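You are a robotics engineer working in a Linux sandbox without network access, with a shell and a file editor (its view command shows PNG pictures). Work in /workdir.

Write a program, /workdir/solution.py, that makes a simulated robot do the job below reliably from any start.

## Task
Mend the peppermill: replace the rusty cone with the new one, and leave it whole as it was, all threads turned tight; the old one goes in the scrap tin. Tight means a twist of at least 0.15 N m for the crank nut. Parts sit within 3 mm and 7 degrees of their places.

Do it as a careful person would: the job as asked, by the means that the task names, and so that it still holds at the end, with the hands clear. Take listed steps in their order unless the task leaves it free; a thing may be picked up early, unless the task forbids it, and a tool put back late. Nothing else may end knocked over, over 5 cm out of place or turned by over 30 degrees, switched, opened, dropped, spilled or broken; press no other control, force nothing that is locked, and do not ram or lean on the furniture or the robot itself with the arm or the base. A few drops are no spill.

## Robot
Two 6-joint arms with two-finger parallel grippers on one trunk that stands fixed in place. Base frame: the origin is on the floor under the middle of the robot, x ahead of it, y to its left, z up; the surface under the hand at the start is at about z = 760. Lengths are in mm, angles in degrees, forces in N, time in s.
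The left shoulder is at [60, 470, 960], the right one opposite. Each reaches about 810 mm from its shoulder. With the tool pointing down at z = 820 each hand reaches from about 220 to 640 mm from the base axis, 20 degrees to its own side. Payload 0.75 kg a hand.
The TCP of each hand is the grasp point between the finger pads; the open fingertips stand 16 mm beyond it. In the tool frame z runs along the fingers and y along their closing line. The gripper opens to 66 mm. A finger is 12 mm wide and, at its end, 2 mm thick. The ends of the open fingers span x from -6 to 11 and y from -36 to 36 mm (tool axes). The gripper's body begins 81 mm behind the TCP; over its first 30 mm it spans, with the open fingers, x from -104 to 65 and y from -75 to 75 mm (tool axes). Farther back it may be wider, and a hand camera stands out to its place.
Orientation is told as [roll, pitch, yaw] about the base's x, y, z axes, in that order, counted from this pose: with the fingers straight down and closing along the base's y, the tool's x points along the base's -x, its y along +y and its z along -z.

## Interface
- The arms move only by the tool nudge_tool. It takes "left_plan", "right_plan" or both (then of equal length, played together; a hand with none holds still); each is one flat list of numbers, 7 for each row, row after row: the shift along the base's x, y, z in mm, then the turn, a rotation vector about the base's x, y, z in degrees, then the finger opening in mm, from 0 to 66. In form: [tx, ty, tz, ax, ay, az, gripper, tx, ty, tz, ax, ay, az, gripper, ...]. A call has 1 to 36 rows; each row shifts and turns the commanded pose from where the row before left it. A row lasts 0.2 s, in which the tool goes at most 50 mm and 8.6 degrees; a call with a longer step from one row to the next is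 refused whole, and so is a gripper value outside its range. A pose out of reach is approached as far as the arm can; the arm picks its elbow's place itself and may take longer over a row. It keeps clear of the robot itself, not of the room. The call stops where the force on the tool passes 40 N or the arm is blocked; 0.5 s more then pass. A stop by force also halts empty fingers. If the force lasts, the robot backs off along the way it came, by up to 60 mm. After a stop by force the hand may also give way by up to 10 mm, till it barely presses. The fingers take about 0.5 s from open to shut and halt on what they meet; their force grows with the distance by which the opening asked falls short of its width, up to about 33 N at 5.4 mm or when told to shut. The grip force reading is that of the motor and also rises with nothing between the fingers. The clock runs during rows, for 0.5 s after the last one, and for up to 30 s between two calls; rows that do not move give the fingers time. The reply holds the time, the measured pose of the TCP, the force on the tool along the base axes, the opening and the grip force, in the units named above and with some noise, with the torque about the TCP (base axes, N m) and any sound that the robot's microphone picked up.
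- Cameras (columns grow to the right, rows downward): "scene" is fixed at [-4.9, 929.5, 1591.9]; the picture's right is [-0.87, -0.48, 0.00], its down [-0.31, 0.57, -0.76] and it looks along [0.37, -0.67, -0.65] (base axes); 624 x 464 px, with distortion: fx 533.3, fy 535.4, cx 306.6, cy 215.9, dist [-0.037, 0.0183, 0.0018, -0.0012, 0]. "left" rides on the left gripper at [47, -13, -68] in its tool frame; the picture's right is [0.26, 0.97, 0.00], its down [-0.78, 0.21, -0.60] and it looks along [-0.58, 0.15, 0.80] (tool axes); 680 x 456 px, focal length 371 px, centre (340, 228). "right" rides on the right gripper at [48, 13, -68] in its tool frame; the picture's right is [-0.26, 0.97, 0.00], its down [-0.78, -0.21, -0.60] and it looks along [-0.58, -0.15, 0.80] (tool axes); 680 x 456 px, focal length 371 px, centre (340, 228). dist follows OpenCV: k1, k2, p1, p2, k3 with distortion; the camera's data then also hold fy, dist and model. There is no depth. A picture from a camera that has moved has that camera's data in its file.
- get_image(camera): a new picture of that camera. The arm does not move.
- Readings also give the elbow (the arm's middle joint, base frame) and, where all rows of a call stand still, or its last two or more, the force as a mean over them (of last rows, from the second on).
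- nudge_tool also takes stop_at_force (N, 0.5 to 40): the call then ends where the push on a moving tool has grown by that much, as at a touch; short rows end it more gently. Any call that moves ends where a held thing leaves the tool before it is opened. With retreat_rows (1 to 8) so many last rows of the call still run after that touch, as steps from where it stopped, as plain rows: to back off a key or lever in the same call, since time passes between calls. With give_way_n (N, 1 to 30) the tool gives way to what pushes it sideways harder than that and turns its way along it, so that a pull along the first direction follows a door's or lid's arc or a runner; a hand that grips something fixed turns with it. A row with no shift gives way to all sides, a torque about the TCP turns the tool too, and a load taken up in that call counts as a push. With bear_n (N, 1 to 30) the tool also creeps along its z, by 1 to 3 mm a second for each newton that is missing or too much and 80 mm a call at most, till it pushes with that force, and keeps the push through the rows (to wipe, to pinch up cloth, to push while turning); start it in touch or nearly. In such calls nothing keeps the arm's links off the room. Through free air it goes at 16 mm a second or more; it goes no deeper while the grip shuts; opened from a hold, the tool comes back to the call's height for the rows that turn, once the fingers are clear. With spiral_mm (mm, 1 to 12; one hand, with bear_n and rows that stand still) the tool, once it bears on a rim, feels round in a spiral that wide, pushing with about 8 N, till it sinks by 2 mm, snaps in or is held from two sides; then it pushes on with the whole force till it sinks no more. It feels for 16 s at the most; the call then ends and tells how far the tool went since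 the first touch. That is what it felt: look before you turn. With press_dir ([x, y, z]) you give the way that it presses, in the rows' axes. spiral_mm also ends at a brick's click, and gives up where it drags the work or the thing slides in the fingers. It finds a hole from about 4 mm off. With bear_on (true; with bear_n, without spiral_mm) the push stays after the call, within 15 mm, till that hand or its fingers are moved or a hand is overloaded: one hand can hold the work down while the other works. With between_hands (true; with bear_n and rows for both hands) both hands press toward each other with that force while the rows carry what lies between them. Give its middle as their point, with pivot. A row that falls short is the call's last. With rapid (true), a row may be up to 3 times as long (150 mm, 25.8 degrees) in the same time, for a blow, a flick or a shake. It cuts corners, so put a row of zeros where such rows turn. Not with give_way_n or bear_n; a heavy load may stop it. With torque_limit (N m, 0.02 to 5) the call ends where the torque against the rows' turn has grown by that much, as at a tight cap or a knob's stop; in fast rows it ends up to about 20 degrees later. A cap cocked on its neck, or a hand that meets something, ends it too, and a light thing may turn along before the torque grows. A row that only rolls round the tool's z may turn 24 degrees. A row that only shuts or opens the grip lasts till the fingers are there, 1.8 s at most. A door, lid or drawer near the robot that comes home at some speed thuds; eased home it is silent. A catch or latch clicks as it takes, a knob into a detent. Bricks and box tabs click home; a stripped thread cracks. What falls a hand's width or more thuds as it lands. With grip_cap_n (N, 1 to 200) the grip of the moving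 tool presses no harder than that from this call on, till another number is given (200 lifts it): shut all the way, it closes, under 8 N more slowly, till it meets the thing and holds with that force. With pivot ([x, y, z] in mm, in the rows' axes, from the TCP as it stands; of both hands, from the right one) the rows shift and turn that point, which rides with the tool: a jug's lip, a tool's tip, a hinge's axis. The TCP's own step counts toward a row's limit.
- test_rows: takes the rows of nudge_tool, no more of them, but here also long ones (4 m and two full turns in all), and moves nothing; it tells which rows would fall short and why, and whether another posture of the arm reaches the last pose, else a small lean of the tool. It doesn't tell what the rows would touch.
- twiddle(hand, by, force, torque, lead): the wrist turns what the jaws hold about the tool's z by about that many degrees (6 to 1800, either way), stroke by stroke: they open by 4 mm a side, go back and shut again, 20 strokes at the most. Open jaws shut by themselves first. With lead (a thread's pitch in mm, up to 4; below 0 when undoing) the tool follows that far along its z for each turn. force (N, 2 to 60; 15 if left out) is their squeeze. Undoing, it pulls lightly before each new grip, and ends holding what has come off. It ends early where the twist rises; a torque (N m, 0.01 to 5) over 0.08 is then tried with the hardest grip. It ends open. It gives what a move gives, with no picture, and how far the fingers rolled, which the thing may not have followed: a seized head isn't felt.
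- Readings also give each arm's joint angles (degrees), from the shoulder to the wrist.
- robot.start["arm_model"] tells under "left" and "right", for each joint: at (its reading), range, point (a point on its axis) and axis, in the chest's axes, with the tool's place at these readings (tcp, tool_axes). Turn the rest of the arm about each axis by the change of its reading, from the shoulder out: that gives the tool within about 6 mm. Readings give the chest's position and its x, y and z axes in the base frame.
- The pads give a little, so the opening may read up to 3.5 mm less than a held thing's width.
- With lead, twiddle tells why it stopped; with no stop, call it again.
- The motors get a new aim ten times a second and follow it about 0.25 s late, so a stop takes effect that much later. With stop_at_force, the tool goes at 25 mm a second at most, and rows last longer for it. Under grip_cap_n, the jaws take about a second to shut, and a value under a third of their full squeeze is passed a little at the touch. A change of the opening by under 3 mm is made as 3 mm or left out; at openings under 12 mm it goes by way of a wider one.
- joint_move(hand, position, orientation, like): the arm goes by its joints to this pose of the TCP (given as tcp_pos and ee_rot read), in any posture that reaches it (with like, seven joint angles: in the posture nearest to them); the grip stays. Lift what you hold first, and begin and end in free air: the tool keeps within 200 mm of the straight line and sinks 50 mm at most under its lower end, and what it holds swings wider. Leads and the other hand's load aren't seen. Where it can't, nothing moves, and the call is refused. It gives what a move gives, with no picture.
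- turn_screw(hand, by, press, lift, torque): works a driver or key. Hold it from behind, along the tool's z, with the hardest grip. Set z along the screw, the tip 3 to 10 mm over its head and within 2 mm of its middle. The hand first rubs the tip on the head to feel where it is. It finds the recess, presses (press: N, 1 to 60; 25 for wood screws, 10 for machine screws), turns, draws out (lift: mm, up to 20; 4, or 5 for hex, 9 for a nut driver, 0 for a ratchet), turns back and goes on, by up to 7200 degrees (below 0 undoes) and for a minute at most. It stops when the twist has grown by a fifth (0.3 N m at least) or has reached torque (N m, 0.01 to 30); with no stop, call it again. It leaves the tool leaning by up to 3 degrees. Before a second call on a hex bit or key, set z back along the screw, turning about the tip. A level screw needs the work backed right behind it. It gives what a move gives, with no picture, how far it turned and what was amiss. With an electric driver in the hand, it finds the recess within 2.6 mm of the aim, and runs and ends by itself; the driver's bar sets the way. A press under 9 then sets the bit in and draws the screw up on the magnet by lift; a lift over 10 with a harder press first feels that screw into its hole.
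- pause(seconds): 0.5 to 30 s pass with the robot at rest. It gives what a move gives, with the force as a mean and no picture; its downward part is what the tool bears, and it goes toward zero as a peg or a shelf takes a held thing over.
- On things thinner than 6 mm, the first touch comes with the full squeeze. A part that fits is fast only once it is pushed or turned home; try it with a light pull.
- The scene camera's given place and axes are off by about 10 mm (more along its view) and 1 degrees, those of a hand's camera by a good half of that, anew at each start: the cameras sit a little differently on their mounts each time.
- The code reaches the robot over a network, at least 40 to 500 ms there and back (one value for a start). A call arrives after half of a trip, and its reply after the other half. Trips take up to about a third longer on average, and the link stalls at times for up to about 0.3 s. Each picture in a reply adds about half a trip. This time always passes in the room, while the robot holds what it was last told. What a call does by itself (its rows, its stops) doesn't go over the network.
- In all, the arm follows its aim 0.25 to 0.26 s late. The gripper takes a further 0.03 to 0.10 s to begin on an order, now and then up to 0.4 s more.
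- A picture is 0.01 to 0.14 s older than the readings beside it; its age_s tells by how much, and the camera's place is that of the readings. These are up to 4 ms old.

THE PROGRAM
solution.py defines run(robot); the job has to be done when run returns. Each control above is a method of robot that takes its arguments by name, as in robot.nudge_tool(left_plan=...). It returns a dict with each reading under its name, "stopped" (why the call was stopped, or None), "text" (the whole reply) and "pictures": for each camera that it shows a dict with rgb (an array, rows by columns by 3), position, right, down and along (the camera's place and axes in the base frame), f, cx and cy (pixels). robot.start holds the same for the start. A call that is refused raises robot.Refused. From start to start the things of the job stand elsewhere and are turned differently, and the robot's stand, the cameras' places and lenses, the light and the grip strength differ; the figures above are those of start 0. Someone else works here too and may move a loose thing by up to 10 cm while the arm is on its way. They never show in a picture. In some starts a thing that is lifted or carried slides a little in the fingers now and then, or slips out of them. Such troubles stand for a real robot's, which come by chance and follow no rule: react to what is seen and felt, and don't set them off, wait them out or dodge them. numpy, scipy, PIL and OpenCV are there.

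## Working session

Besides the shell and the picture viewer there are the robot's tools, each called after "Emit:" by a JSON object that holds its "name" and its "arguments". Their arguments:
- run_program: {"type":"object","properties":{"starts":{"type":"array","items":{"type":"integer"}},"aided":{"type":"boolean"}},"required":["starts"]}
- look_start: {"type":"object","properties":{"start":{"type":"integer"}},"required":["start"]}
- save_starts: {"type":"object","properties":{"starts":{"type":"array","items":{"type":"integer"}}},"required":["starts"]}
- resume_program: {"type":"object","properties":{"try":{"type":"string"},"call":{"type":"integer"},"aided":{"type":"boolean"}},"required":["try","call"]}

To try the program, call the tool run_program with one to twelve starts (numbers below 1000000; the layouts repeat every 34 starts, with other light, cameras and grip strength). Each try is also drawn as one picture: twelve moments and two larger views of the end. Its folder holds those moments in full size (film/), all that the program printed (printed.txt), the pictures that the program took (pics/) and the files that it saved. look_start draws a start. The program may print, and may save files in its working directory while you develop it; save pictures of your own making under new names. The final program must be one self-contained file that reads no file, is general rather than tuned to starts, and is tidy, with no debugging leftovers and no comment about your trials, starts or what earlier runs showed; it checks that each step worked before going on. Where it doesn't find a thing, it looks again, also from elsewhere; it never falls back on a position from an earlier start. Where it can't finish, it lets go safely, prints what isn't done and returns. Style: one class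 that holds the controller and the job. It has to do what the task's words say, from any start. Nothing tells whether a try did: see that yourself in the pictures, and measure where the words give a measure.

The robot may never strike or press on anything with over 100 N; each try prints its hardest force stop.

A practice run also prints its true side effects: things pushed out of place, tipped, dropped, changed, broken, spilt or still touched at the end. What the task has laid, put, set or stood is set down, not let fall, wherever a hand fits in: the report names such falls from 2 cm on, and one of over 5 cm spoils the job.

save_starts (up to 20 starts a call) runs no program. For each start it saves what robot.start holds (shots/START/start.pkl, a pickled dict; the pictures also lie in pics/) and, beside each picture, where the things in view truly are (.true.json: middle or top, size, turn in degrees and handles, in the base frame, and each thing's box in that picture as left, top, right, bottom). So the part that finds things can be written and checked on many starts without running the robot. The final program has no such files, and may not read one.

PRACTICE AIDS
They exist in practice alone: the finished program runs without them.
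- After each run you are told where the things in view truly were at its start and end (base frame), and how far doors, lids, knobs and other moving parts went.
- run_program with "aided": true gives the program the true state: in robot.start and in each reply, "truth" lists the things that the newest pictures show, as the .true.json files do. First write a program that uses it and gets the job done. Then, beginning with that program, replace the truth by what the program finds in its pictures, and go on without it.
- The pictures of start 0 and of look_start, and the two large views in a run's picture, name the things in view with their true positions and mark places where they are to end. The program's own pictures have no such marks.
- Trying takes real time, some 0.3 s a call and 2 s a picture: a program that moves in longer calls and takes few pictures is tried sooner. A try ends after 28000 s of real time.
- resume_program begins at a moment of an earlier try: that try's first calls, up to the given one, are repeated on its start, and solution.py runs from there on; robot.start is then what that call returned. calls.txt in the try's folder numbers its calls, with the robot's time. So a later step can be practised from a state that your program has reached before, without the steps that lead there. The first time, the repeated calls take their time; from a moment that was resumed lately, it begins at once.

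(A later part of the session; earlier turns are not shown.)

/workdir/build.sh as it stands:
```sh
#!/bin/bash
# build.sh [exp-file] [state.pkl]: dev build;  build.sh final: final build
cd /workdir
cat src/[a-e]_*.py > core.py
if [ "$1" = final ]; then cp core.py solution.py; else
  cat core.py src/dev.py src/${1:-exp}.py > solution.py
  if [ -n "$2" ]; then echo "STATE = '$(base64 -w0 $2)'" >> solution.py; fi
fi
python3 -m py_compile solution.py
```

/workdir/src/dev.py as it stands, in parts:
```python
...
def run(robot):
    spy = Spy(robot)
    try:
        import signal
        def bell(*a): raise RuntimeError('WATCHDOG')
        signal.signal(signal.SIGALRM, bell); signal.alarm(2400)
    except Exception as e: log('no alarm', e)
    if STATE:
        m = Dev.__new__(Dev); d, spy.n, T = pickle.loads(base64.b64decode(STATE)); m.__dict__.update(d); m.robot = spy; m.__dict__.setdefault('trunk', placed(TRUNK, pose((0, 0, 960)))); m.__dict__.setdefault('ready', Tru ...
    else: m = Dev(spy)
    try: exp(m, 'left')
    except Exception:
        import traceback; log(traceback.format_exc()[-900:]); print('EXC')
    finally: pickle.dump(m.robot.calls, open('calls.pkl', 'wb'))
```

```bash
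cd /workdir && sed -n 1,350p src/e_job.py
```

```text
    # Finding the parts

    def stands(self):
        """The things on which a part may come to rest: pose, shape and height of each."""
        return [stand for stand in ((self.board, BOARD, 10), (self.tin, TIN, 4), (self.mill, BASE, 77))
                if stand[0] is not None]

    def ground(self, point):
        """The point under this one on which a thing would rest."""
        point = np.array([*point[:2], self.table])
        for place, shape, height in self.stands():
            if distances(carry(inv(place), [point + (0, 0, 5)]), shape)[0] < 0:
                return point + (0, 0, height)
        return point

    def postures(self, name, point):
        """The ways in which a part may rest at a point."""
        return [resting(name, self.ground(point), turn([0, 0, yaw]) @ turn([tilt, 0, 0])) for tilt in PARTS[name].tilts
                for yaw in (range(0, 360, 15) if tilt % 180 or name == "crank" else (0,))]

    def judge(self, views, name):
        """A function that fits a part near a pose. A fit counts less if it sinks into the ground or floats over it,
        and where the ground shows inside its outline; but the new cone mirrors the table."""
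        part, board = PARTS[name], [] if self.board is None else placed(BOARD[:1], self.board)
        grounds = np.array([plain(view, silhouette(view, board)) | bare_table(view) & (name != "new cone")
                            for view in views])
        supports = self.trunk + board + placed(PLATE, self.mill)

        def fit(start, spread=LOOSE):
            score, place = refine(views, part.shape, start, spread)
            inside = np.array([silhouette(view, part.shape, place) & (view.free > 0) for view in views])
            afloat = max(abs(self.headroom(carry(place, part.corners), supports, False).min() - 4) - 8, 0)
            return score * (inside & ~grounds).sum() / (inside.sum() + 1) / (1 + (afloat / 5) ** 2), place

        return fit

    def blobs(self, view):
        """Narrows a view down to the open table, and gives the points at which something lies on it."""
        bare, pixels = bare_table(view), np.dstack(np.indices(view.free.shape)[::-1])
        ground = on_level(view, pixels, self.table)
        near = norm(ground[..., :2] - self.arms[view.hand].points[1, :2], axis=2) < WRIST + STRETCH
        view.free &= charted(self.open, ground) & near & ~silhouette(view, self.holders(), margin=5)
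        patches, count = ndimage.label(ndimage.binary_opening(~bare & (view.free > 0), iterations=2))
        found = sorted((pixels[patches == label] for label in range(1, count + 1)), key=len, reverse=True)
        return [on_level(view, patch.mean(0), self.table + 15) for patch in found[:5] if len(patch) > 60]

    def candidates(self, views, name):
        """The poses at which a part seems to lie in these views, the likeliest first."""
        shape, known, fits, places = PARTS[name].shape, self.known(spare=name), [], []
        fit = self.judge([self.aimed(view, known) for view in views], name)
        for view in (self.aimed(view, known) for view in views):
            for point in self.blobs(view):
                fits += [fit(place) for _, place in locate(view, shape, self.postures(name, point), 45, LOOSE, 2)]
        for stand, _, height in self.stands():
            points = carry(stand, list(product((-28, 28), (-28, 28), (height,))))
            higher = [body for body in known if body.ends[..., 2].max() > points[0, 2] + 3]
            views = [self.aimed(view, higher) for view in views]
            fit, guesses = self.judge(views, name), [guess for point in points for guess in self.postures(name, point)]
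            shown = [covering(view, view.free > 0, points, 50).mean() for view in views]
            for view in (views[k] for k in np.argsort(shown)[-2:] if shown[k] > 0.5):
                fits += [fit(place) for _, place in locate(view, shape, guesses, 45, LOOSE, 5)]
        for score, place in sorted(fits, key=SCORE, reverse=True):
            if score > 0.05 and all(norm(middle(name, place) - middle(name, other)) > 35 for other in places):
                places.append(place)
        return places[:3]

    def close_views(self, hand, name, guess):
        """Two close pictures of a part, from the sides where the least of it is hidden; what hides it is left out."""
        point, points = middle(name, guess), carry(guess, PARTS[name].corners[::3])
        others, views = self.known(spare=name), []
        targets = [self.vantage(hand, point, 125, swing, lean) for swing, lean in SIDES]
        targets = [target for target in targets if self.reaches(hand, target)] or targets[:2]
        merits = np.array([min(self.in_sight(hand, target, points, others), 0.9) - 0.005 * rank
                           - target[2, 3] / 700 for rank, target in enumerate(targets)])
        eyes = np.array([carry(target, self.arms[hand].mount[:3, 3]) for target in targets])
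        for _ in range(2):
            best = merits.argmax()
            views.append(self.aimed(self.look_from(hand, targets[best]),
                                    [body for body in others if hidden(points, eyes[best], [body]).any()]))
            merits -= np.maximum(1 - norm(eyes - eyes[best], axis=1) / 70, 0)
        return views

    def examine(self, hand, name, guess):
        """Looks closely at where a part is thought to be; gives the best fit with its score."""
        part, views = PARTS[name], self.close_views(hand, name, guess)
        fit = self.judge(views, name)
        fits = [fit(guess, (3, 3, 2, 2, 2, 6))]
        if fits[0][0] < part.sure + 0.14 or slant(guess) > 8:
            guesses = [guess] + self.postures(name, middle(name, guess))
            fits += [fit(place) for view in views for _, place in locate(view, part.shape, guesses, 55, LOOSE, 5)]
        score, place = max(fits, key=SCORE)
        self.note("examine", name, score, place)
        return score, upright(place[:3, 3], bearing(place[:, 0])) if slant(place) < 8 else place

    def guesses(self, hand, name):
        """Where a part may be: where it last was, then round there or round the board, then anywhere on the table."""
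        if name in self.places:
            yield self.places[name]
        near = self.places.pop(name, self.board if name == "new cone" else None)
        if near is not None:
            yield from self.candidates([self.watch(hand, near[:3, 3], 235, swing) for swing in (-60, 0, 55)], name)
        views = self.sweep(hand, self.setbacks)
        if hand == LEFT:
            self.spot_board(views)
        yield from self.candidates(views, name)

    def find(self, hand, name):
        """Examines guess after guess till a fit is beyond doubt, and takes the best.

        A fit counts less where the hand came for the part in vain."""
        self.set_gap(hand, OPEN)
        fits, sure = [], PARTS[name].sure
        for guess in self.guesses(hand, name):
            score, place = self.examine(hand, name, guess)
            if score > sure:
                fits.append((score * 0.85 ** sum(norm(place[:3, 3] - point) < 15 for point in self.misses), place))
                if fits[-1][0] > 1.25 * sure:
                    break
        if not fits:
            raise Trouble(f"the {name} was not found")
        self.places[name] = max(fits, key=SCORE)[1]

    def seek(self, name):
        """Looks for a part with the nearer hand, then with the other."""
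        hand = RIGHT if name in self.places and self.places[name][1, 3] < 0 else LEFT
        try:
            self.find(hand, name)
        except Trouble:
            self.find(OTHER[hand], name)

    def find_tin(self):
        self.set_gap(RIGHT, OPEN)
        for attempt in range(3):
            if self.tin is not None:
                views = [self.watch(RIGHT, self.tin[:3, 3], 170, swing) for swing in (-25, 25)]
                score, tin = refine(views, TIN, self.tin, (6, 6, 2, 1, 1, 5))
                self.note("tin", "", score, tin)
                if score > SURE:
                    self.tin = tin
                    return
            self.spot_tin(self.sweep(RIGHT, attempt))
        raise Trouble("the tin was not found")

    def track_mill(self, view):
        """Follows the mill from where it was last seen, unless a held part hides it."""
        arm, loose = self.arms[view.hand], [name for name in ("crank", "nut") if name in self.fitted]
        covers = [body for name in loose for body in placed(PARTS[name].shape, self.part_on_mill(name))]
        covers += placed(PARTS[arm.held].shape, self.tool(view.hand) @ arm.grip) if arm.held else []
        view, shape = self.aimed(view, covers), self.mill_shape(without=loose)
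        if arm.held == "hopper" and (self.tool(view.hand) @ arm.grip - self.mill)[2, 3] > PIN_TOP - 30:
            view.free |= np.all([silhouette(view, [rim], self.tool(view.hand) @ arm.grip) for rim in BORE], axis=0)
        score, place = refine([view], shape, self.mill, (3, 3, 1.5, 0.4, 0.4, 2), shown=0.1 if arm.held else 0.3)
        if score < SURE and arm.held and contour(view, shape, self.mill)[3].mean() < 0.1:
            return
        if score < SURE:
            score, place = locate(view, shape, [self.mill @ upright((0, 0, 0), yaw) for yaw in (-15, 0, 15)], 70,
                                  (10, 10, 2, 0.4, 0.4, 8))[0]
        self.note("mill", "", score, place)
        if score < SURE - 0.06:
            raise Trouble("the mill is not where it was")
        self.mill = upright(carry(place, (0, 0, 165)) - (0, 0, 165), bearing(place[:, 0]))

    def find_mill(self):
        for attempt in range(3):
            try:
                return self.track_mill(self.watch(LEFT, carry(self.mill, (0, 0, 95)), 260))
            except Trouble:
                yaw = bearing(self.mill[:, 0])
                self.spot_mill(self.sweep(LEFT, attempt))
                self.mill = upright(self.mill[:3, 3], yaw + wrapped(bearing(self.mill[:, 0]) - yaw, 90))
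                self.home = self.mill[:3, 3]
        raise Trouble("the mill was not found")

    def sight_on_shaft(self, view, name, heights):
        """How far over its seat a part is on the shaft, trying these heights; None if it isn't seen there.

        A fit below the seat counts less, for there it follows the edges of the part beneath."""
        spread = (0.5, 0.5, 2, 2, 4, 5) if name == "crank" else (0.4, 0.4, 2, 1.5, 1.5, 1)
        seat = raised(self.mill, PARTS[name].seat)
        score, place = max((refine([view], PARTS[name].shape, raised(seat, height) @ droop, spread, (6, 3, 3))
                            for height in heights for droop in DROOPS[:3 if name == "crank" else 1]), key=SCORE)
        self.note("shaft", name, score, place)
        height = place[2, 3] - seat[2, 3]
        return height if score / (1 + min(height + 1, 0) ** 2 / 2) > 0.85 * PARTS[name].sure else None

    def measure_grip(self, view):
        """Finds how the held part lies in the fingers; tells whether it was seen there."""
        arm, tool = self.arms[view.hand], self.tool(view.hand)
        shape, guess = PARTS[arm.held].shape, tool @ arm.grip
        score, place = refine([view], shape, guess, (1.5, 1.5, 2, 4, 4, 3))
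        if score < PARTS[arm.held].sure + 0.14:
            pivots = [tool @ pose((0, 0, PINCH), turn([0, tilt, 0])) @ pose((0, 0, -PINCH)) @ arm.grip
                      for tilt in range(-30, 31, 10)]
            score, place = max([(score, place)] + locate(view, shape, pivots, 30, (4, 4, 4, 8, 8, 8)), key=SCORE)
        self.note("grip", arm.held, score, place)
        if score > PARTS[arm.held].sure:
            arm.grip = inv(tool) @ place
        return score > PARTS[arm.held].sure

    # Handling the parts

    def seating(self, name, grip):
        """The hand's pose that puts a part on its seat, facing outward if the part is round; None if there is none."""
        part = PARTS[name]
        outward = self.radial(LEFT, self.mill[:3, 3]) + 90 - bearing((self.mill @ inv(grip))[:, 1])
        for yaw in (0,) if name == "crank" else outward + np.array(sorted(range(-180, 180, 15), key=abs)):
            target = self.mill @ upright((0, 0, part.seat), yaw) @ inv(grip)
            if all(self.reaches(LEFT, raised(target, height)) for height in (PIN_TOP + 10 - part.seat, 0)):
                return target
        return None

    def suits_mill(self, name, grasp):
        """Whether a part can be put on the shaft with this grasp."""
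        return (slant(grasp) > 180 - SHAFT_LEAN and girth(name, grasp) == PARTS[name].holds[0][2]
                and self.seating(name, inv(grasp)) is not None)

    def grasps(self, hand, name, place, holds):
        """The poses of the hand, in the part's frame, that pinch it at these holds, the easiest first.

        A pose counts as harder if the part cannot be stood up from it, or if one like it has just failed."""
        standing, radial = slant(place) < 8, self.radial(hand, place[:3, 3])
        yaws = np.arange(0, 360, 15) + radial - bearing(place[:, 0]) * standing
        leans = (0, 4, 8, 12, 16, 22, 30, 38, 46) if standing else (0, 15, 30, 45, 60, 70, *range(90, 181, 15))

        def effort(grasp):
            target, lean = place @ grasp, (180 - slant(grasp)) * (standing or name != "old cone")
            return (lean + 180 - slant(target) + abs(wrapped(bearing(target[:, 1]) - 90 - radial)) / 8
                    + 60 * abs(target[2, 1]) + (200 + lean) * (lean > PARTS[name].topple + WRIST_TILT + 3)
                    + sum(max(40 - norm(difference(target, failed)), 0) for failed in self.blocked))

        grasps = [grasping(hold, yaw, lean * side) for hold in holds for lean in leans for side in (1, -1)
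                  for yaw in ((0, 180) if name == "crank" and not hold[0] else yaws)]
        ends = [grasping_ends(name, yaw, side) for yaw in yaws for side in (1, -1) if name != "crank"]
        return [grasp for group in (grasps, ends) for grasp in sorted(group, key=effort) if slant(place @ grasp) > 120]

    def choose_grasp(self, hand, name, place, anyhow=False):
        """The easiest pose for the hand in the part's frame, or None; unless any will do, one that suits the mill."""
        on_shaft, holds = name in self.fitted, PARTS[name].holds
        rise = PIN_TOP + 10 - (place[2, 3] - self.mill[2, 3]) if on_shaft else 35
        fitting = not (anyhow or on_shaft or name == "old cone" or slant(place) > 8)
        grasps = self.grasps(hand, name, place, holds if anyhow or slant(place) > 60 else holds[:1])
        grasps = [grasp for grasp in grasps if not on_shaft or slant(grasp) > 180 - SHAFT_LEAN]
        for boldness in range(4 if anyhow else 2):
            solids = self.obstacles([name] + ["mill"] * on_shaft + ["board", "tin"] * (boldness > 1))
            for grasp in grasps:
                if (self.fits(hand, place @ grasp, opening(girth(name, grasp)), solids, rise, not boldness,
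                              1 if boldness < 3 else 0.15)
                        and straddles(name, place, grasp) and (not fitting or self.suits_mill(name, grasp))):
                    return grasp
        return None

    def spots(self, hand, name, tilt, room):
        """The poses on the bare table at which the hand can leave what it holds, so tilted and with this much room,
        the handiest first. What is meant for the other hand goes between the arms."""
        arm, part = self.arms[hand], PARTS[name]
        grasp, solids, neighbours = inv(arm.grip), self.obstacles(), self.obstacles(spare=["board", "tin"])
        points = self.cells(0)[::4, ::4][self.room[::4, ::4] > 28]
        points = points[distances(points + (0, 0, 10), neighbours) > room + 12]
        own, taker = (norm(points[:, :2] - self.arms[each].points[1, :2], axis=1) for each in (hand, part.hand))
        effort = norm((points - self.tool(hand)[:3, 3])[:, :2], axis=1) - 2 * np.minimum(charted(self.room, points), 70)
        effort += 0.6 * own + 3 * np.maximum(own - 520, 0) if hand == part.hand else 10 * np.maximum(own, taker)
        axis = np.cross(grasp[:3, 2], (0, 0, -1))
        tilted = turn(axis / (norm(axis) + 1e-9) * tilt)
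        for point in points[np.argsort(effort)][:300]:
            for swing in (0, 45, -45, 90, -90, 135, -135, 180):
                yaw = self.radial(hand, point) + swing - (bearing(grasp[:, 1]) - 90)
                place = resting(name, point, turn([0, 0, yaw]) @ tilted)
                corners = carry(place, part.corners[::3])
                if (charted(self.room, corners).min() > 14 and distances(corners, solids).min() > 10
                        and distances(corners, neighbours).min() > room
                        and self.fits(hand, raised(place @ grasp, 4), opening(arm.width), solids)):
                    yield place
                    if tilt <= part.topple:
                        break

    def choose_spot(self, hand, name):
        """Where to leave the held part: upright if the grip allows it, else so that the next grip is a better one."""
        part, lean, fallback = PARTS[name], 180 - slant(self.arms[hand].grip), None
        tilts = [np.clip(lean - WRIST_TILT, 0, part.topple)] if lean < part.topple + WRIST_TILT + 7 else []
        tilts += [tilt for tilt in part.tilts if tilt > part.topple and abs(tilt - lean) < WRIST_TILT + 13] + [lean]
        for tilt, room in product(tilts, (55, 35)):
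            for place in islice(self.spots(hand, name, tilt, room), 24):
                if tilt <= part.topple and hand == part.hand:
                    return place
                again = self.choose_grasp(part.hand, name, place)
                if again is not None and (hand != part.hand
                                          or 180 - slant(again) < max(part.topple + WRIST_TILT + 3, lean - 25)):
                    return place
                fallback = place if fallback is None else fallback
        if fallback is None:
            raise Trouble(f"there is no room for the {name}")
        return fallback

    def pick(self, hand, name):
        """Takes a part from the table or off the shaft."""
        arm, part, on_shaft = self.arms[hand], PARTS[name], name in self.fitted
        self.handled = name
        if not on_shaft:
            self.find(hand, name)
        place = self.part_on_mill(name) if on_shaft else self.places[name]
        grasp = self.choose_grasp(hand, name, place)
        grasp = self.choose_grasp(hand, name, place, anyhow=True) if grasp is None else grasp
        if grasp is None:
            gaps = {other: norm((at - place)[:2, 3]) for other, at in self.places.items() if other != name}
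            self.in_the_way = min((other for other in gaps if gaps[other] < 140), key=gaps.get, default=None)
            raise Trouble(f"the hand cannot get at the {name}")
        self.set_gap(hand, opening(girth(name, grasp)))
        self.travel(hand, raised(place @ grasp, 35))
        view = self.look(hand)
        if on_shaft:
            self.track_mill(view)
            place = self.part_on_mill(name)
        else:
            score, place = refine([view], part.shape, place, (2, 2, 0.7, 0.5, 0.5, 2))
            self.note("hover", name, score, place)
            if score < part.sure:
                self.misses.append(place[:3, 3])
                raise Trouble(f"the {name} is not where it was")
        target = place @ grasp
        self.move(hand, raised(target, 20))
        self.settle(hand, raised(target, 20), 1.5, 4)
        self.blocked.append(target)
        if self.lower(hand, target, (8, 0)) is not None:
            raise Trouble(f"the fingers met something on their way to the {name}")
        self.settle(hand, target, 0.9, 1.6)
        if not self.pinch(hand, girth(name, grasp)):
            raise Trouble(f"the fingers missed the {name}")
        self.blocked = []
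        self.note("closed", name, 0, target)
        arm.held, arm.grip = name, inv(self.tool(hand)) @ place
        self.places.pop(name, None)
        if on_shaft:
            self.draw_off(name, target)
        else:
            self.move(hand, raised(target, 18))
        self.check_hold(hand)
        self.measure_grip(self.look(hand))

    def draw_off(self, name, target):
        """Lifts the held part off the shaft, having seen that the mill stays behind."""
        height, level = self.fitted.pop(name), self.mill[2, 3]
        self.move(LEFT, raised(target, 7), stride=4, touching=True)
        mill, view = self.mill, self.look(LEFT)
        self.track_mill(view)
        if self.mill[2, 3] > level + 3:
            self.move(LEFT, target, stride=3, touching=True)
            self.release(LEFT)
            self.mill, self.fitted[name] = mill, min(height, THREAD - 2)
            raise Trouble(f"the {name} is still fast on the shaft")
```

```bash
cd /workdir && sed -n 351,700p src/e_job.py
```

```text
        self.move(LEFT, raised(target, PIN_TOP + 10 - PARTS[name].seat - height))

    def check_hold(self, hand):
        if not self.holds(hand):
            raise Trouble(f"the {self.arms[hand].held} has slipped out of the fingers")

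    def set_down(self, hand, place):
        """Stands the held part at a pose and takes the hand away; one that isn't seen in the hand is felt down."""
        arm = self.arms[hand]
        name = arm.held
        self.travel(hand, raised(place, 25) @ inv(arm.grip))
        self.check_hold(hand)
        target, seen = place @ inv(arm.grip), self.measure_grip(self.look(hand))
        if seen and slant(inv(place) @ target @ arm.grip) < 15:
            target = place @ inv(arm.grip)
        else:
            place = resting(name, self.ground(place[:3, 3]), (target @ arm.grip)[:3, :3])
            target = place @ inv(arm.grip)
        self.settle(hand, raised(target, 18), 2.5, 4)
        stuck = self.lower(hand, target, (5, -1) if seen else range(12, -13, -4))
        self.note("down", name, stuck or 0, target)
        if seen and stuck is not None and stuck > 7:
            self.room[norm(CELLS - place[:2, 3], axis=2) < 25] = 0
            raise Trouble(f"something is in the way of the {name}")
        self.release(hand)
        rights = slant(place) < PARTS[name].topple + 2
        self.places[name] = upright(self.ground(place[:3, 3]), bearing(place[:, 0])) if rights else place
        self.move(hand, raised(target, 30))

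    def park(self, hand):
        self.set_down(hand, self.choose_spot(hand, self.arms[hand].held))

    def stand_aside(self, name, hand=LEFT):
        self.pick(hand, name)
        self.park(hand)

    def can_take(self, hand, name):
        return name in self.places and self.choose_grasp(hand, name, self.places[name], anyhow=True) is not None

    def bring(self, name):
        """Has the other hand bring a loose part over, if the hand that needs it cannot get at it."""
        hand, self.handled = PARTS[name].hand, name
        if name not in self.fitted and not self.can_take(hand, name):
            self.seek(name)
            if not self.can_take(hand, name) and self.can_take(OTHER[hand], name):
                self.stand_aside(name, OTHER[hand])

    def slip_on(self, name):
        """Lets the held part down the shaft on to its seat; where it is held up, it is tried a little to the side."""
        arm, part = self.arms[LEFT], PARTS[name]
        rest, height = THREAD * (name == "nut"), PIN_TOP + 6 - part.seat
        target = self.seating(name, arm.grip)
        if target is None:
            raise Trouble(f"the {name} lies askew in the fingers")
        self.travel(LEFT, raised(target, height + 6))
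        for offset in FEELERS:
            self.check_hold(LEFT)
            view = self.look(LEFT)
            seen = self.measure_grip(view)
            self.track_mill(view)
            target = self.seating(name, arm.grip)
            if target is None or not seen:
                raise Trouble(f"the {name} lies askew in the fingers")
            target = pose(offset) @ target
            self.settle(LEFT, raised(target, height), 0.5, 2.5)
            self.note("aimed", name, 0, raised(target, height))
            stops = [step - part.seat - 5 for step in part.steps if rest + 5 < step - part.seat < height + 3]
            stuck = self.lower(LEFT, target, stops + [rest - 1.5])
            self.note("lowered", name, stuck or 0, target)
            if stuck is None or stuck < rest + 4.5:
                self.release(LEFT)
                self.fitted[name] = rest
                self.move(LEFT, raised(target, rest + 35))
                return
            height = stuck + 3
            self.move(LEFT, raised(target, height), touching=True)
        raise Trouble(f"the {name} does not go down the shaft")

    def inspect(self, name):
        """Looks whether a part is on the shaft, and how far over its seat."""
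        self.fitted.pop(name, None)
        view = self.watch(LEFT, carry(self.mill, (0, 0, PARTS[name].seat + 10)), 240,
                          (0, 35, -35)[self.setbacks % 3], 10)
        heights = np.arange(0, PIN_TOP + 2 - PARTS[name].seat, 4)
        height = self.sight_on_shaft(view, name, heights)
        if height is not None:
            self.fitted[name] = height
        self.track_mill(view)
        if height is not None:
            height = self.sight_on_shaft(view, name, [height])
            self.fitted[name] = height if height is None or height > 3.5 or name == "nut" else 0.0
        if self.fitted.get(name) is None:
            self.fitted.pop(name, None)
        return self.fitted.get(name)

    # The nut

    def over_nut(self, roll):
        """The hand's pose for turning the nut, as upright as the arm's reach allows, with the last joint at roll.

        It is a little toward the mill's first place, so that stroke after stroke does not walk the mill away."""
        drift = (self.mill[:3, 3] - self.home) * (1, 1, 0)
        place = pose(-drift * min(0.1, 1 / (norm(drift) + 1e-9))) @ self.part_on_mill("nut")
        yaw = self.radial(LEFT, place[:3, 3])
        for lean in range(12):
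            target = pointing(carry(place, (0, 0, 12)), yaw, lean) @ pose((0, 0, -PINCH))
            if norm(self.outreach(LEFT, target)) < STRETCH + 4:
                break
        return shifted(target, np.array([0, 0, 0, 0, 0, roll - self.joints_for(LEFT, target)[5]]))

    def grip_nut(self, roll):
        """Takes the nut, clear of the crank, with the last joint at roll, having looked at how high it stands.

        A grip beside the nut's axis would swing the mill round, and is taken anew."""
        self.move(LEFT, self.over_nut(roll), stride=20)
        view = self.look(LEFT)
        self.track_mill(view)
        height = self.sight_on_shaft(view, "nut", [self.fitted["nut"]])
        if height is None:
            raise Trouble("the nut is not seen on the shaft")
        self.fitted["nut"] = max(height, 0)
        for within in (1.1, 1.2, 1.4, 1.7, 2.5):
            self.settle(LEFT, self.over_nut(roll), 0.6, 1.6)
            gripped = self.pinch(LEFT, NUT_WIDTH)
            self.note("nut", "", height, self.over_nut(roll))
            off = carry(inv(self.over_nut(roll)) @ self.tool(LEFT), (0, 0, PINCH))
            if gripped and abs(off[0]) < within and -4 < off[2] - PINCH < 3:
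                return
            self.release(LEFT)
        raise Trouble("the fingers missed the nut")

    def bear_down(self):
        """Presses the mill on to the table by its nut, so that it does not turn along.

        The shoulder and the elbow alone do that, for the wrist would also push sideways."""
        arm = self.arms[LEFT]
        sag = self.slack(LEFT, arm.joints)[0]
        self.send(LEFT, [kinematics(arm, arm.joints + sag - 1.5 * (sag - arm.bias) * (0, 1, 1, 0, 0, 0))[0]] * 2)

    def approach_nut(self):
        self.handled = "nut"
        self.set_gap(LEFT, opening(NUT_WIDTH))
        self.travel(LEFT, raised(self.over_nut(0), 30))
        self.track_mill(self.look(LEFT))
        self.move(LEFT, raised(self.over_nut(0), 22))
        self.settle(LEFT, raised(self.over_nut(0), 22), 1.5, 4)
        if self.lower(LEFT, self.over_nut(0), (8, 0)) is not None:
            raise Trouble("the fingers met something on their way to the nut")

    def leave_nut(self):
        self.move(LEFT, self.over_nut(0), stride=20)
        self.move(LEFT, raised(self.over_nut(0), 30))

    def unscrew(self):
        """Breaks the nut loose by two short turns, and runs it up the thread till it is free."""
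        self.approach_nut()
        for angle in (-25, -40) if self.fitted["nut"] < 1 else ():
            self.grip_nut(self.arms[LEFT].joints[5])
            self.bear_down()
            self.roll(LEFT, angle)
            self.note("moments", "", 0, [self.reply["left_moment"][2]])
            self.release(LEFT)
        turned = self.fitted["nut"] / PITCH * 360
        while turned < (THREAD / PITCH + 1.2) * 360:
            self.grip_nut(STROKE / 2)
            self.roll(LEFT, -STROKE, PITCH * STROKE / 360)
            self.release(LEFT)
            turned += STROKE
            self.fitted["nut"] = min(self.fitted["nut"] + PITCH * STROKE / 360, THREAD)
        if self.fitted["nut"] < THREAD - 1.5:
            raise Trouble("the nut does not come up the thread")
        self.fitted["nut"] = THREAD
        self.leave_nut()
        self.face_crank([self.watch(LEFT, carry(self.mill, (0, 0, 165)), 270)])

    def twist(self, angle):
        """Turns the nut on by a step, and gives the moment against that."""
        self.roll(LEFT, angle, -PITCH * angle / 360)
        return self.reply["left_moment"][2]

    def screw(self):
        """Screws the nut down, in small steps toward the end, till it resists; then tightens it."""
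        self.approach_nut()
        moments, start = [], self.fitted["nut"]
        for stroke in range(14):
            self.grip_nut(-STROKE / 2)
            if stroke == 5 and self.fitted["nut"] > max(start - 1.5, THREAD / 2):
                self.release(LEFT)
                self.leave_nut()
                self.put_on("nut")
                raise Trouble("the nut does not catch the thread")
            steps, seated = 6 if self.fitted["nut"] > 2.6 else 18, False
            for _ in range(steps):
                moments.append(self.twist(STROKE / steps))
                seated = moments[-1] > min(np.median(moments), IDLE) + 0.1
                if seated:
                    break
            self.note("moments", "", 0, moments[-steps:])
            self.release(LEFT)
            if not seated:
                self.fitted["nut"] = max(self.fitted["nut"] - PITCH * STROKE / 360, 0)
            elif any(self.tighten(min(np.median(moments), IDLE)) > TIGHT for _ in range(2)):
                self.tight = self.fitted["nut"] < 2.5
                self.leave_nut()
                if self.tight:
                    return
                break
        raise Trouble("the nut does not come tight on its seat")

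    def tighten(self, idle):
        """Takes the seated nut by its flats and turns it on; gives the twist that it bore."""
        self.grip_nut(wrapped(self.arms[LEFT].joints[5], FACET) - FACET)
        start = self.tool(LEFT)[:3, 3]
        self.bear_down()
        moments = [self.twist(4) - idle for _ in range(3)]
        while len(moments) < 12 and norm(self.tool(LEFT)[:3, 3] - start) < 3.5 and np.mean(moments[-3:]) < FIRM:
            moments.append(self.twist(4) - idle)
        self.note("moments", "", norm(self.tool(LEFT)[:3, 3] - start), moments)
        self.release(LEFT)
        return np.mean(sorted(moments)[-3:])

    # The job

    def scrap(self):
        """The right hand puts the old cone in the tin."""
        name = "old cone"
        self.bring(name)
        if not self.in_tin(self.places[name]):
            self.find_tin()
            self.pick(RIGHT, name)
            self.set_down(RIGHT, self.spot_in_tin())
        self.find(RIGHT, name)
        self.find_tin()
        self.scrapped = self.in_tin(self.places[name])

    def in_tin(self, place):
        return self.tin is not None and (np.abs(carry(inv(self.tin), middle("old cone", place))) < (45, 35, 35)).all()

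    def spot_in_tin(self):
        """A pose in the tin for the held cone: upright if the grip allows it, else as it lies in an upright hand."""
        arm, solids = self.arms[RIGHT], self.obstacles(spare=["tin"])
        grasp, radial = inv(arm.grip), self.radial(RIGHT, self.tin[:3, 3])
        for level in (turn([0, 0, 90 - bearing(grasp[:, 1])]), DOWN @ arm.grip[:3, :3]):
            for lean, swing in product((0, 8, 16, 30), (0, 45, -45, 90, -90, 180)):
                rotation = turn(heading(radial - 90) * lean) @ turn([0, 0, radial + swing]) @ level
                place = resting("old cone", self.ground(self.tin[:3, 3]), rotation)
                if slant(place @ grasp) > 145 and self.fits(RIGHT, place @ grasp, opening(arm.width), solids):
                    return raised(place, 4)
        raise Trouble("the hand cannot reach into the tin")

    def take_apart(self):
        top = max(self.fitted, key=["old cone", *STACK].index)
        if top == "nut" and self.fitted["nut"] < THREAD:
            self.unscrew()
        else:
            self.stand_aside(top)

    def seated(self, name):
        return self.fitted.get(name, np.inf) <= (THREAD + 3 if name == "nut" else 0)

    def put_on(self, name):
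        """Fits a part; one that can't be taken in a way that suits the mill is first stood up in the open."""
        self.bring(name)
        self.pick(LEFT, name)
        if not self.suits_mill(name, inv(self.arms[LEFT].grip)):
            return self.park(LEFT)
        self.slip_on(name)
        if self.inspect(name) is None:
            self.places[name] = self.part_on_mill(name)
        if not self.seated(name):
            raise Trouble(f"the {name} is not on its seat")

    def next_step(self):
        """What has to be done next, or None."""
        if "old cone" in self.fitted:
            if "new cone" not in self.places:
                return lambda: self.find(LEFT, "new cone")
            if slant(self.places["new cone"]) > 8:
                return lambda: self.stand_aside("new cone")
            return self.take_apart
        if not self.scrapped:
            return self.scrap
        for name in STACK:
            if not self.seated(name):
                return lambda: self.put_on(name)
        return None if self.tight else self.screw

    def empty_hand(self, hand):
        """Stands aside what the hand still holds and lifts it clear; notes where a part that slipped out was lost."""
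        arm = self.arms[hand]
        if arm.held and not self.holds(hand):
            self.places[arm.held], arm.held = upright(self.ground(self.tool(hand)[:3, 3])), None
        if arm.held:
            self.park(hand)
        elif arm.gap == 0:
            self.release(hand)
        self.lift(hand, np.clip(self.table + 250 - self.tool(hand)[2, 3], 0, 60))
        self.set_gap(hand, OPEN)

    def recover(self):
        """Empties the hand and looks at the mill again, where the part last handled may be; makes room if need be."""
        self.empty_hand(self.busy)
        self.find_mill()
        name, other, self.in_the_way = self.handled, self.in_the_way, None
        if name and norm((self.places.get(name, self.mill) - self.mill)[:2, 3]) < 40 and not (
                name == "new cone" and "old cone" in self.fitted):
            if self.inspect(name) is not None:
                self.places.pop(name, None)
        if other and other != "old cone":
            self.stand_aside(other)

    def withdraw(self):
        """Lets go of everything and takes the hands away."""
        for _ in range(3):
            try:
                self.empty_hand(self.busy)
                return self.travel(self.busy, ASIDE[self.busy])
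            except Trouble as trouble:
                print(f"While withdrawing: {trouble}.")

    def undone(self):
        missing = [f"the {name} is not in its place" for name in STACK if not self.seated(name)]
        return (["the old cone is not in the tin"] * (not self.scrapped) + missing
                + ["the nut is not tightened"] * (not self.tight))

    def mend(self):
        """Works step by step; after a setback it takes stock and goes on from there."""
        step = self.survey
        for _ in range(4 * PATIENCE):
            try:
                step()
                step = self.next_step()
            except Trouble as trouble:
                self.note("trouble", str(trouble), 0, None)
                print(f"Setback: {trouble}.")
                self.setbacks += 1
                step = self.recover if self.ready else self.survey
            if step is None or self.setbacks > PATIENCE:
                break
        self.withdraw()
        print("Not done: " + "; ".join(self.undone()) + "." if self.undone() else "The peppermill is mended.")

    def note(self, *a):
        pass


def run(robot):
    Mender(robot).mend()
```

Emit:
{"name": "resume_program", "arguments": {"try": "040_start61", "call": 469, "aided": true}}

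```text
start 61: the program ran to its end; ended at 1059 s after 113 calls; force stops 0; side effects: none; picture: runs/042_start61/film.png
truly, at the start (base frame, mm): peppermill middle [424.0, 137.0, 851.0], turned -58.0 degrees; new cone middle [446.0, 341.0, 784.0], turned 82.0 degrees; brass hopper middle [429.0, 141.0, 868.0], turned -58.0 degrees; hopper lid middle [429.0, 141.0, 906.0], turned -58.0 degrees; mill crank middle [447.0, 112.0, 938.0], turned -58.0 degrees; crank nut middle [429.0, 141.0, 940.0], turned -58.0 degrees; scrap top [534.0, -190.0, 764.0], turned -74.0 degrees; spares board middle [516.0, 356.0, 771.0], turned -106.0 degrees; scrap tin middle [534.0, -190.0, 772.0], turned -74.0 degrees
truly, at the end (base frame, mm): peppermill middle [422.0, 141.0, 851.0], turned -56.0 degrees; brass hopper middle [427.0, 143.0, 868.0], turned -56.0 degrees; hopper lid middle [426.0, 144.0, 906.0], turned 51.0 degrees; mill crank middle [446.0, 115.0, 934.0], turned -56.0 degrees; crank nut middle [370.0, 262.0, 770.0], turned -144.0 degrees; rusty cone middle [538.0, -188.0, 783.0], turned -62.0 degrees; scrap top [534.0, -190.0, 764.0], turned -74.0 degrees; spares board middle [517.0, 356.0, 771.0], turned -106.0 degrees; scrap tin middle [534.0, -190.0, 772.0], turned -74.0 degrees
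truly, parts that move: nutcracker lever turns from 0 (shut) to 100 (open) degrees: 100 at the start, 100 to 100 on the way, 100 at the end
Not done: the nut is not in its place; the nut is not tightened.
```

```bash
cd /workdir && cut -c1-170 runs/042_start61/log.txt | tail -50; cat runs/042_start61/printed.txt
```

```text
#473 mill  0.49 [-0.8  0.3 -0.1  0.1  0.2  0. ]
== saved 473 {'new cone': 0.0, 'hopper': 0.0} 20:46:10
#486 examine lid 0.58 [394.  283.9 760.3] yaw 2 tilt 0
#491 examine lid 0.52 [394.1 284.2 760.2] yaw 1 tilt 0
#494 hover lid 0.68 [394.1 284.2 759.8] yaw 1 tilt 0
#500 closed lid 0.00 err [-0.2  0.2  0.3  0.1  0.2  0. ] F [1.8, -0.4, 0.1] gap 18.8
#502 grip lid 0.60 [-0.3  0.  -0.4 -0.2 -0.3 -0.2]
#504 grip lid 0.64 [-0.   0.1 -0.   0.1  0.   0.2]
#504 mill  0.62 [-0.   0.6  0.6  0.   0.1  0.1]
#505 aimed lid 0.00 err [ 0.4  0.1  0.1  0.  -0.2 -0.1] F [4.7, -4.0, 1.4] gap 18.8
#510 lowered lid 0.00 err [-0.3  0.  -0.6 -0.1 -0.1 -0.1] F [6.7, -6.1, 4.3] gap 18.8
#515 shaft lid 0.53 [-0.4  0.3 -0.  -0.1 -0.3 -0. ]
#515 mill  0.50 [-0.2  0.1  0.2 -0.1 -0.1 -0.2]
#515 shaft lid 0.54 [-0.1  0.   0.1  0.1 -0.1 -0. ]
== saved 515 {'new cone': 0.0, 'hopper': 0.0, 'lid': 0.0} 20:47:15
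#520 examine crank 0.01 [476.3 146.3 760.6] yaw 123 tilt 2
#530 examine crank 0.51 [439.2 173.8 835.9] yaw -58 tilt 0
#533 hover crank 0.54 [438.6 174.1 835.7] yaw -58 tilt 0
#538 closed crank 0.00 err [-1.  -0.1 -0.2  0.1  0.1  0.2] F [2.2, -1.7, 1.5] gap 20.4
#540 grip crank 0.47 [-0.3  0.6  0.3  0.4  0.1 -0.3]
#542 grip crank 0.54 [ 0.3 -0.2  0.3 -0.6 -0.5  0.4]
#545 down crank 0.00 err [ 1.8 -0.5 -0.8 -0.1 -0.4  0.3] F [2.3, -1.1, 2.0] gap 20.4
== saved 548 {'new cone': 0.0, 'hopper': 0.0, 'lid': 0.0} 20:48:21
#553 examine crank 0.50 [504.9 256.2 760.8] yaw -64 tilt 0
#556 hover crank 0.46 [505.  256.5 759.3] yaw -64 tilt 0
#564 closed crank 0.00 err [ 0.5  0.   0.2 -0.2  0.2 -0.1] F [4.5, -1.1, -0.6] gap 19.3
#566 grip crank 0.46 [ 1.  -1.1 -2.2 -1.1 -0.9  0.1]
#568 grip crank 0.56 [ 0.1 -0.1 -0.2 -0.1 -0.2 -0. ]
#568 mill  0.64 [ 0.2 -0.2 -0.4 -0.1 -0.1  0.1]
#571 aimed crank 0.00 err [ 0.  -0.   0.6  0.3 -0.2 -0.1] F [-1.8, 0.3, -0.8] gap 19.3
#574 lowered crank 0.00 err [ 0.2 -0.6 -1.5 -0.  -0.3 -0.1] F [0.8, -1.0, 2.0] gap 19.3
#579 shaft crank 0.51 [ 0.2 -0.1  0.5  6.8  4.1  0. ]
#579 mill  0.55 [ 0.2  0.4  0.3  0.1 -0.1 -0.1]
#579 shaft crank 0.50 [ 0.1 -0.1  0.4  6.9  4.1  0.1]
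== saved 579 {'new cone': 0.0, 'hopper': 0.0, 'lid': 0.0, 'crank': 0.0} 20:49:03
     truth peppermill [422 141 851] y-56 t0; new cone [426 143 863] y70 t0; brass hopper [427 143 868] y-56 t0; hopper lid [426 144 906] y51 t0; mill crank [446 115 934] 
== saved 582 end 20:49:06
Not done: the nut is not in its place; the nut is not tightened.
```

View /workdir/runs/042_start61/film.png

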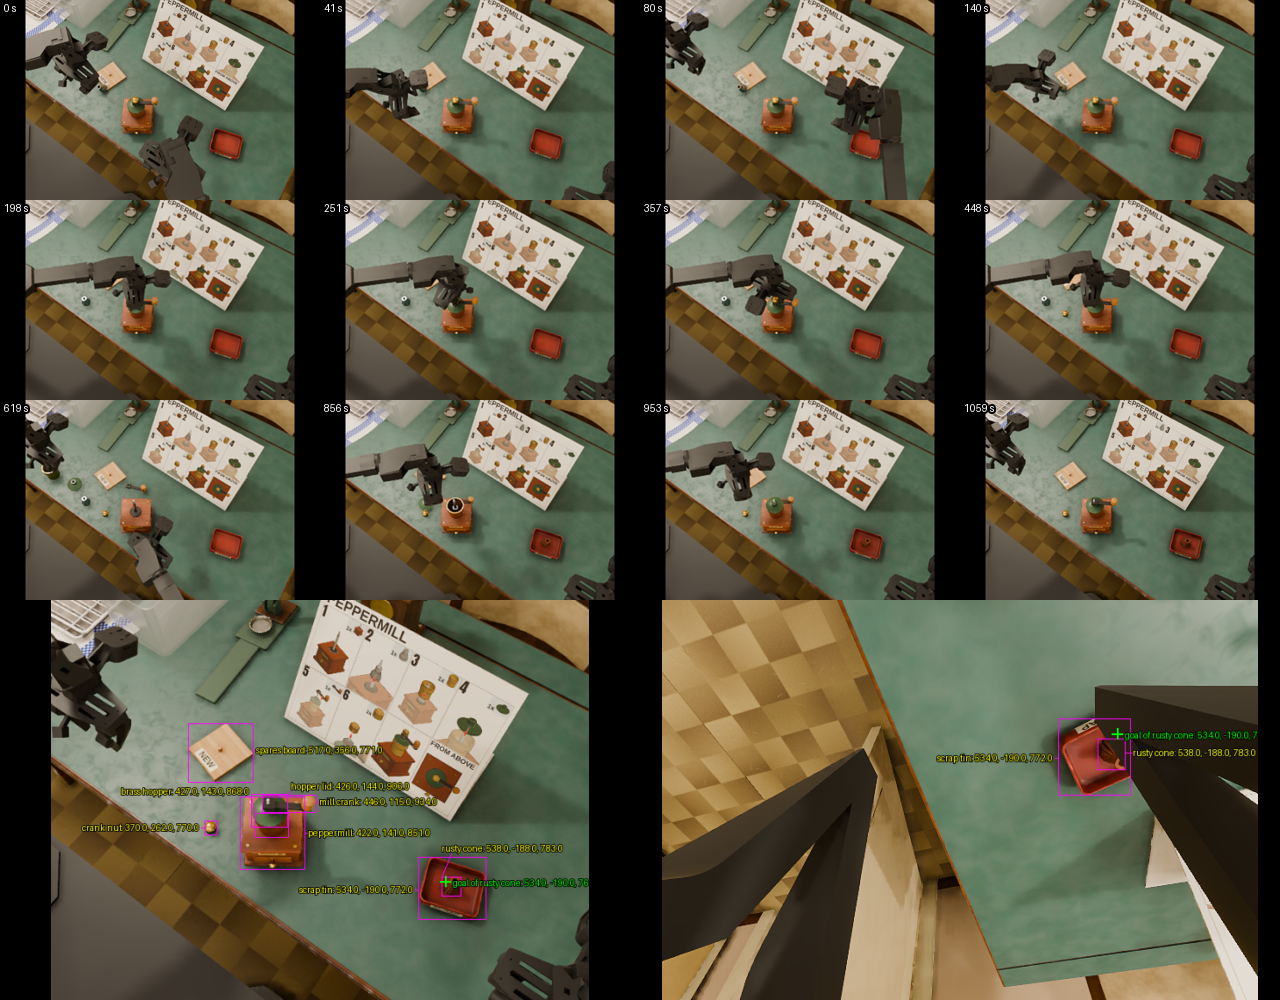

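```bash
cd /workdir && sed -i 's/signal.alarm(2400)/signal.alarm(5000)/' src/dev.py && rm -rf src_bak_042 && cp -r src src_bak_042 && ./build.sh exp && df -h /workdir | tail -1
```

```text
/dev/vda        252G   12G   70G  15% /
```

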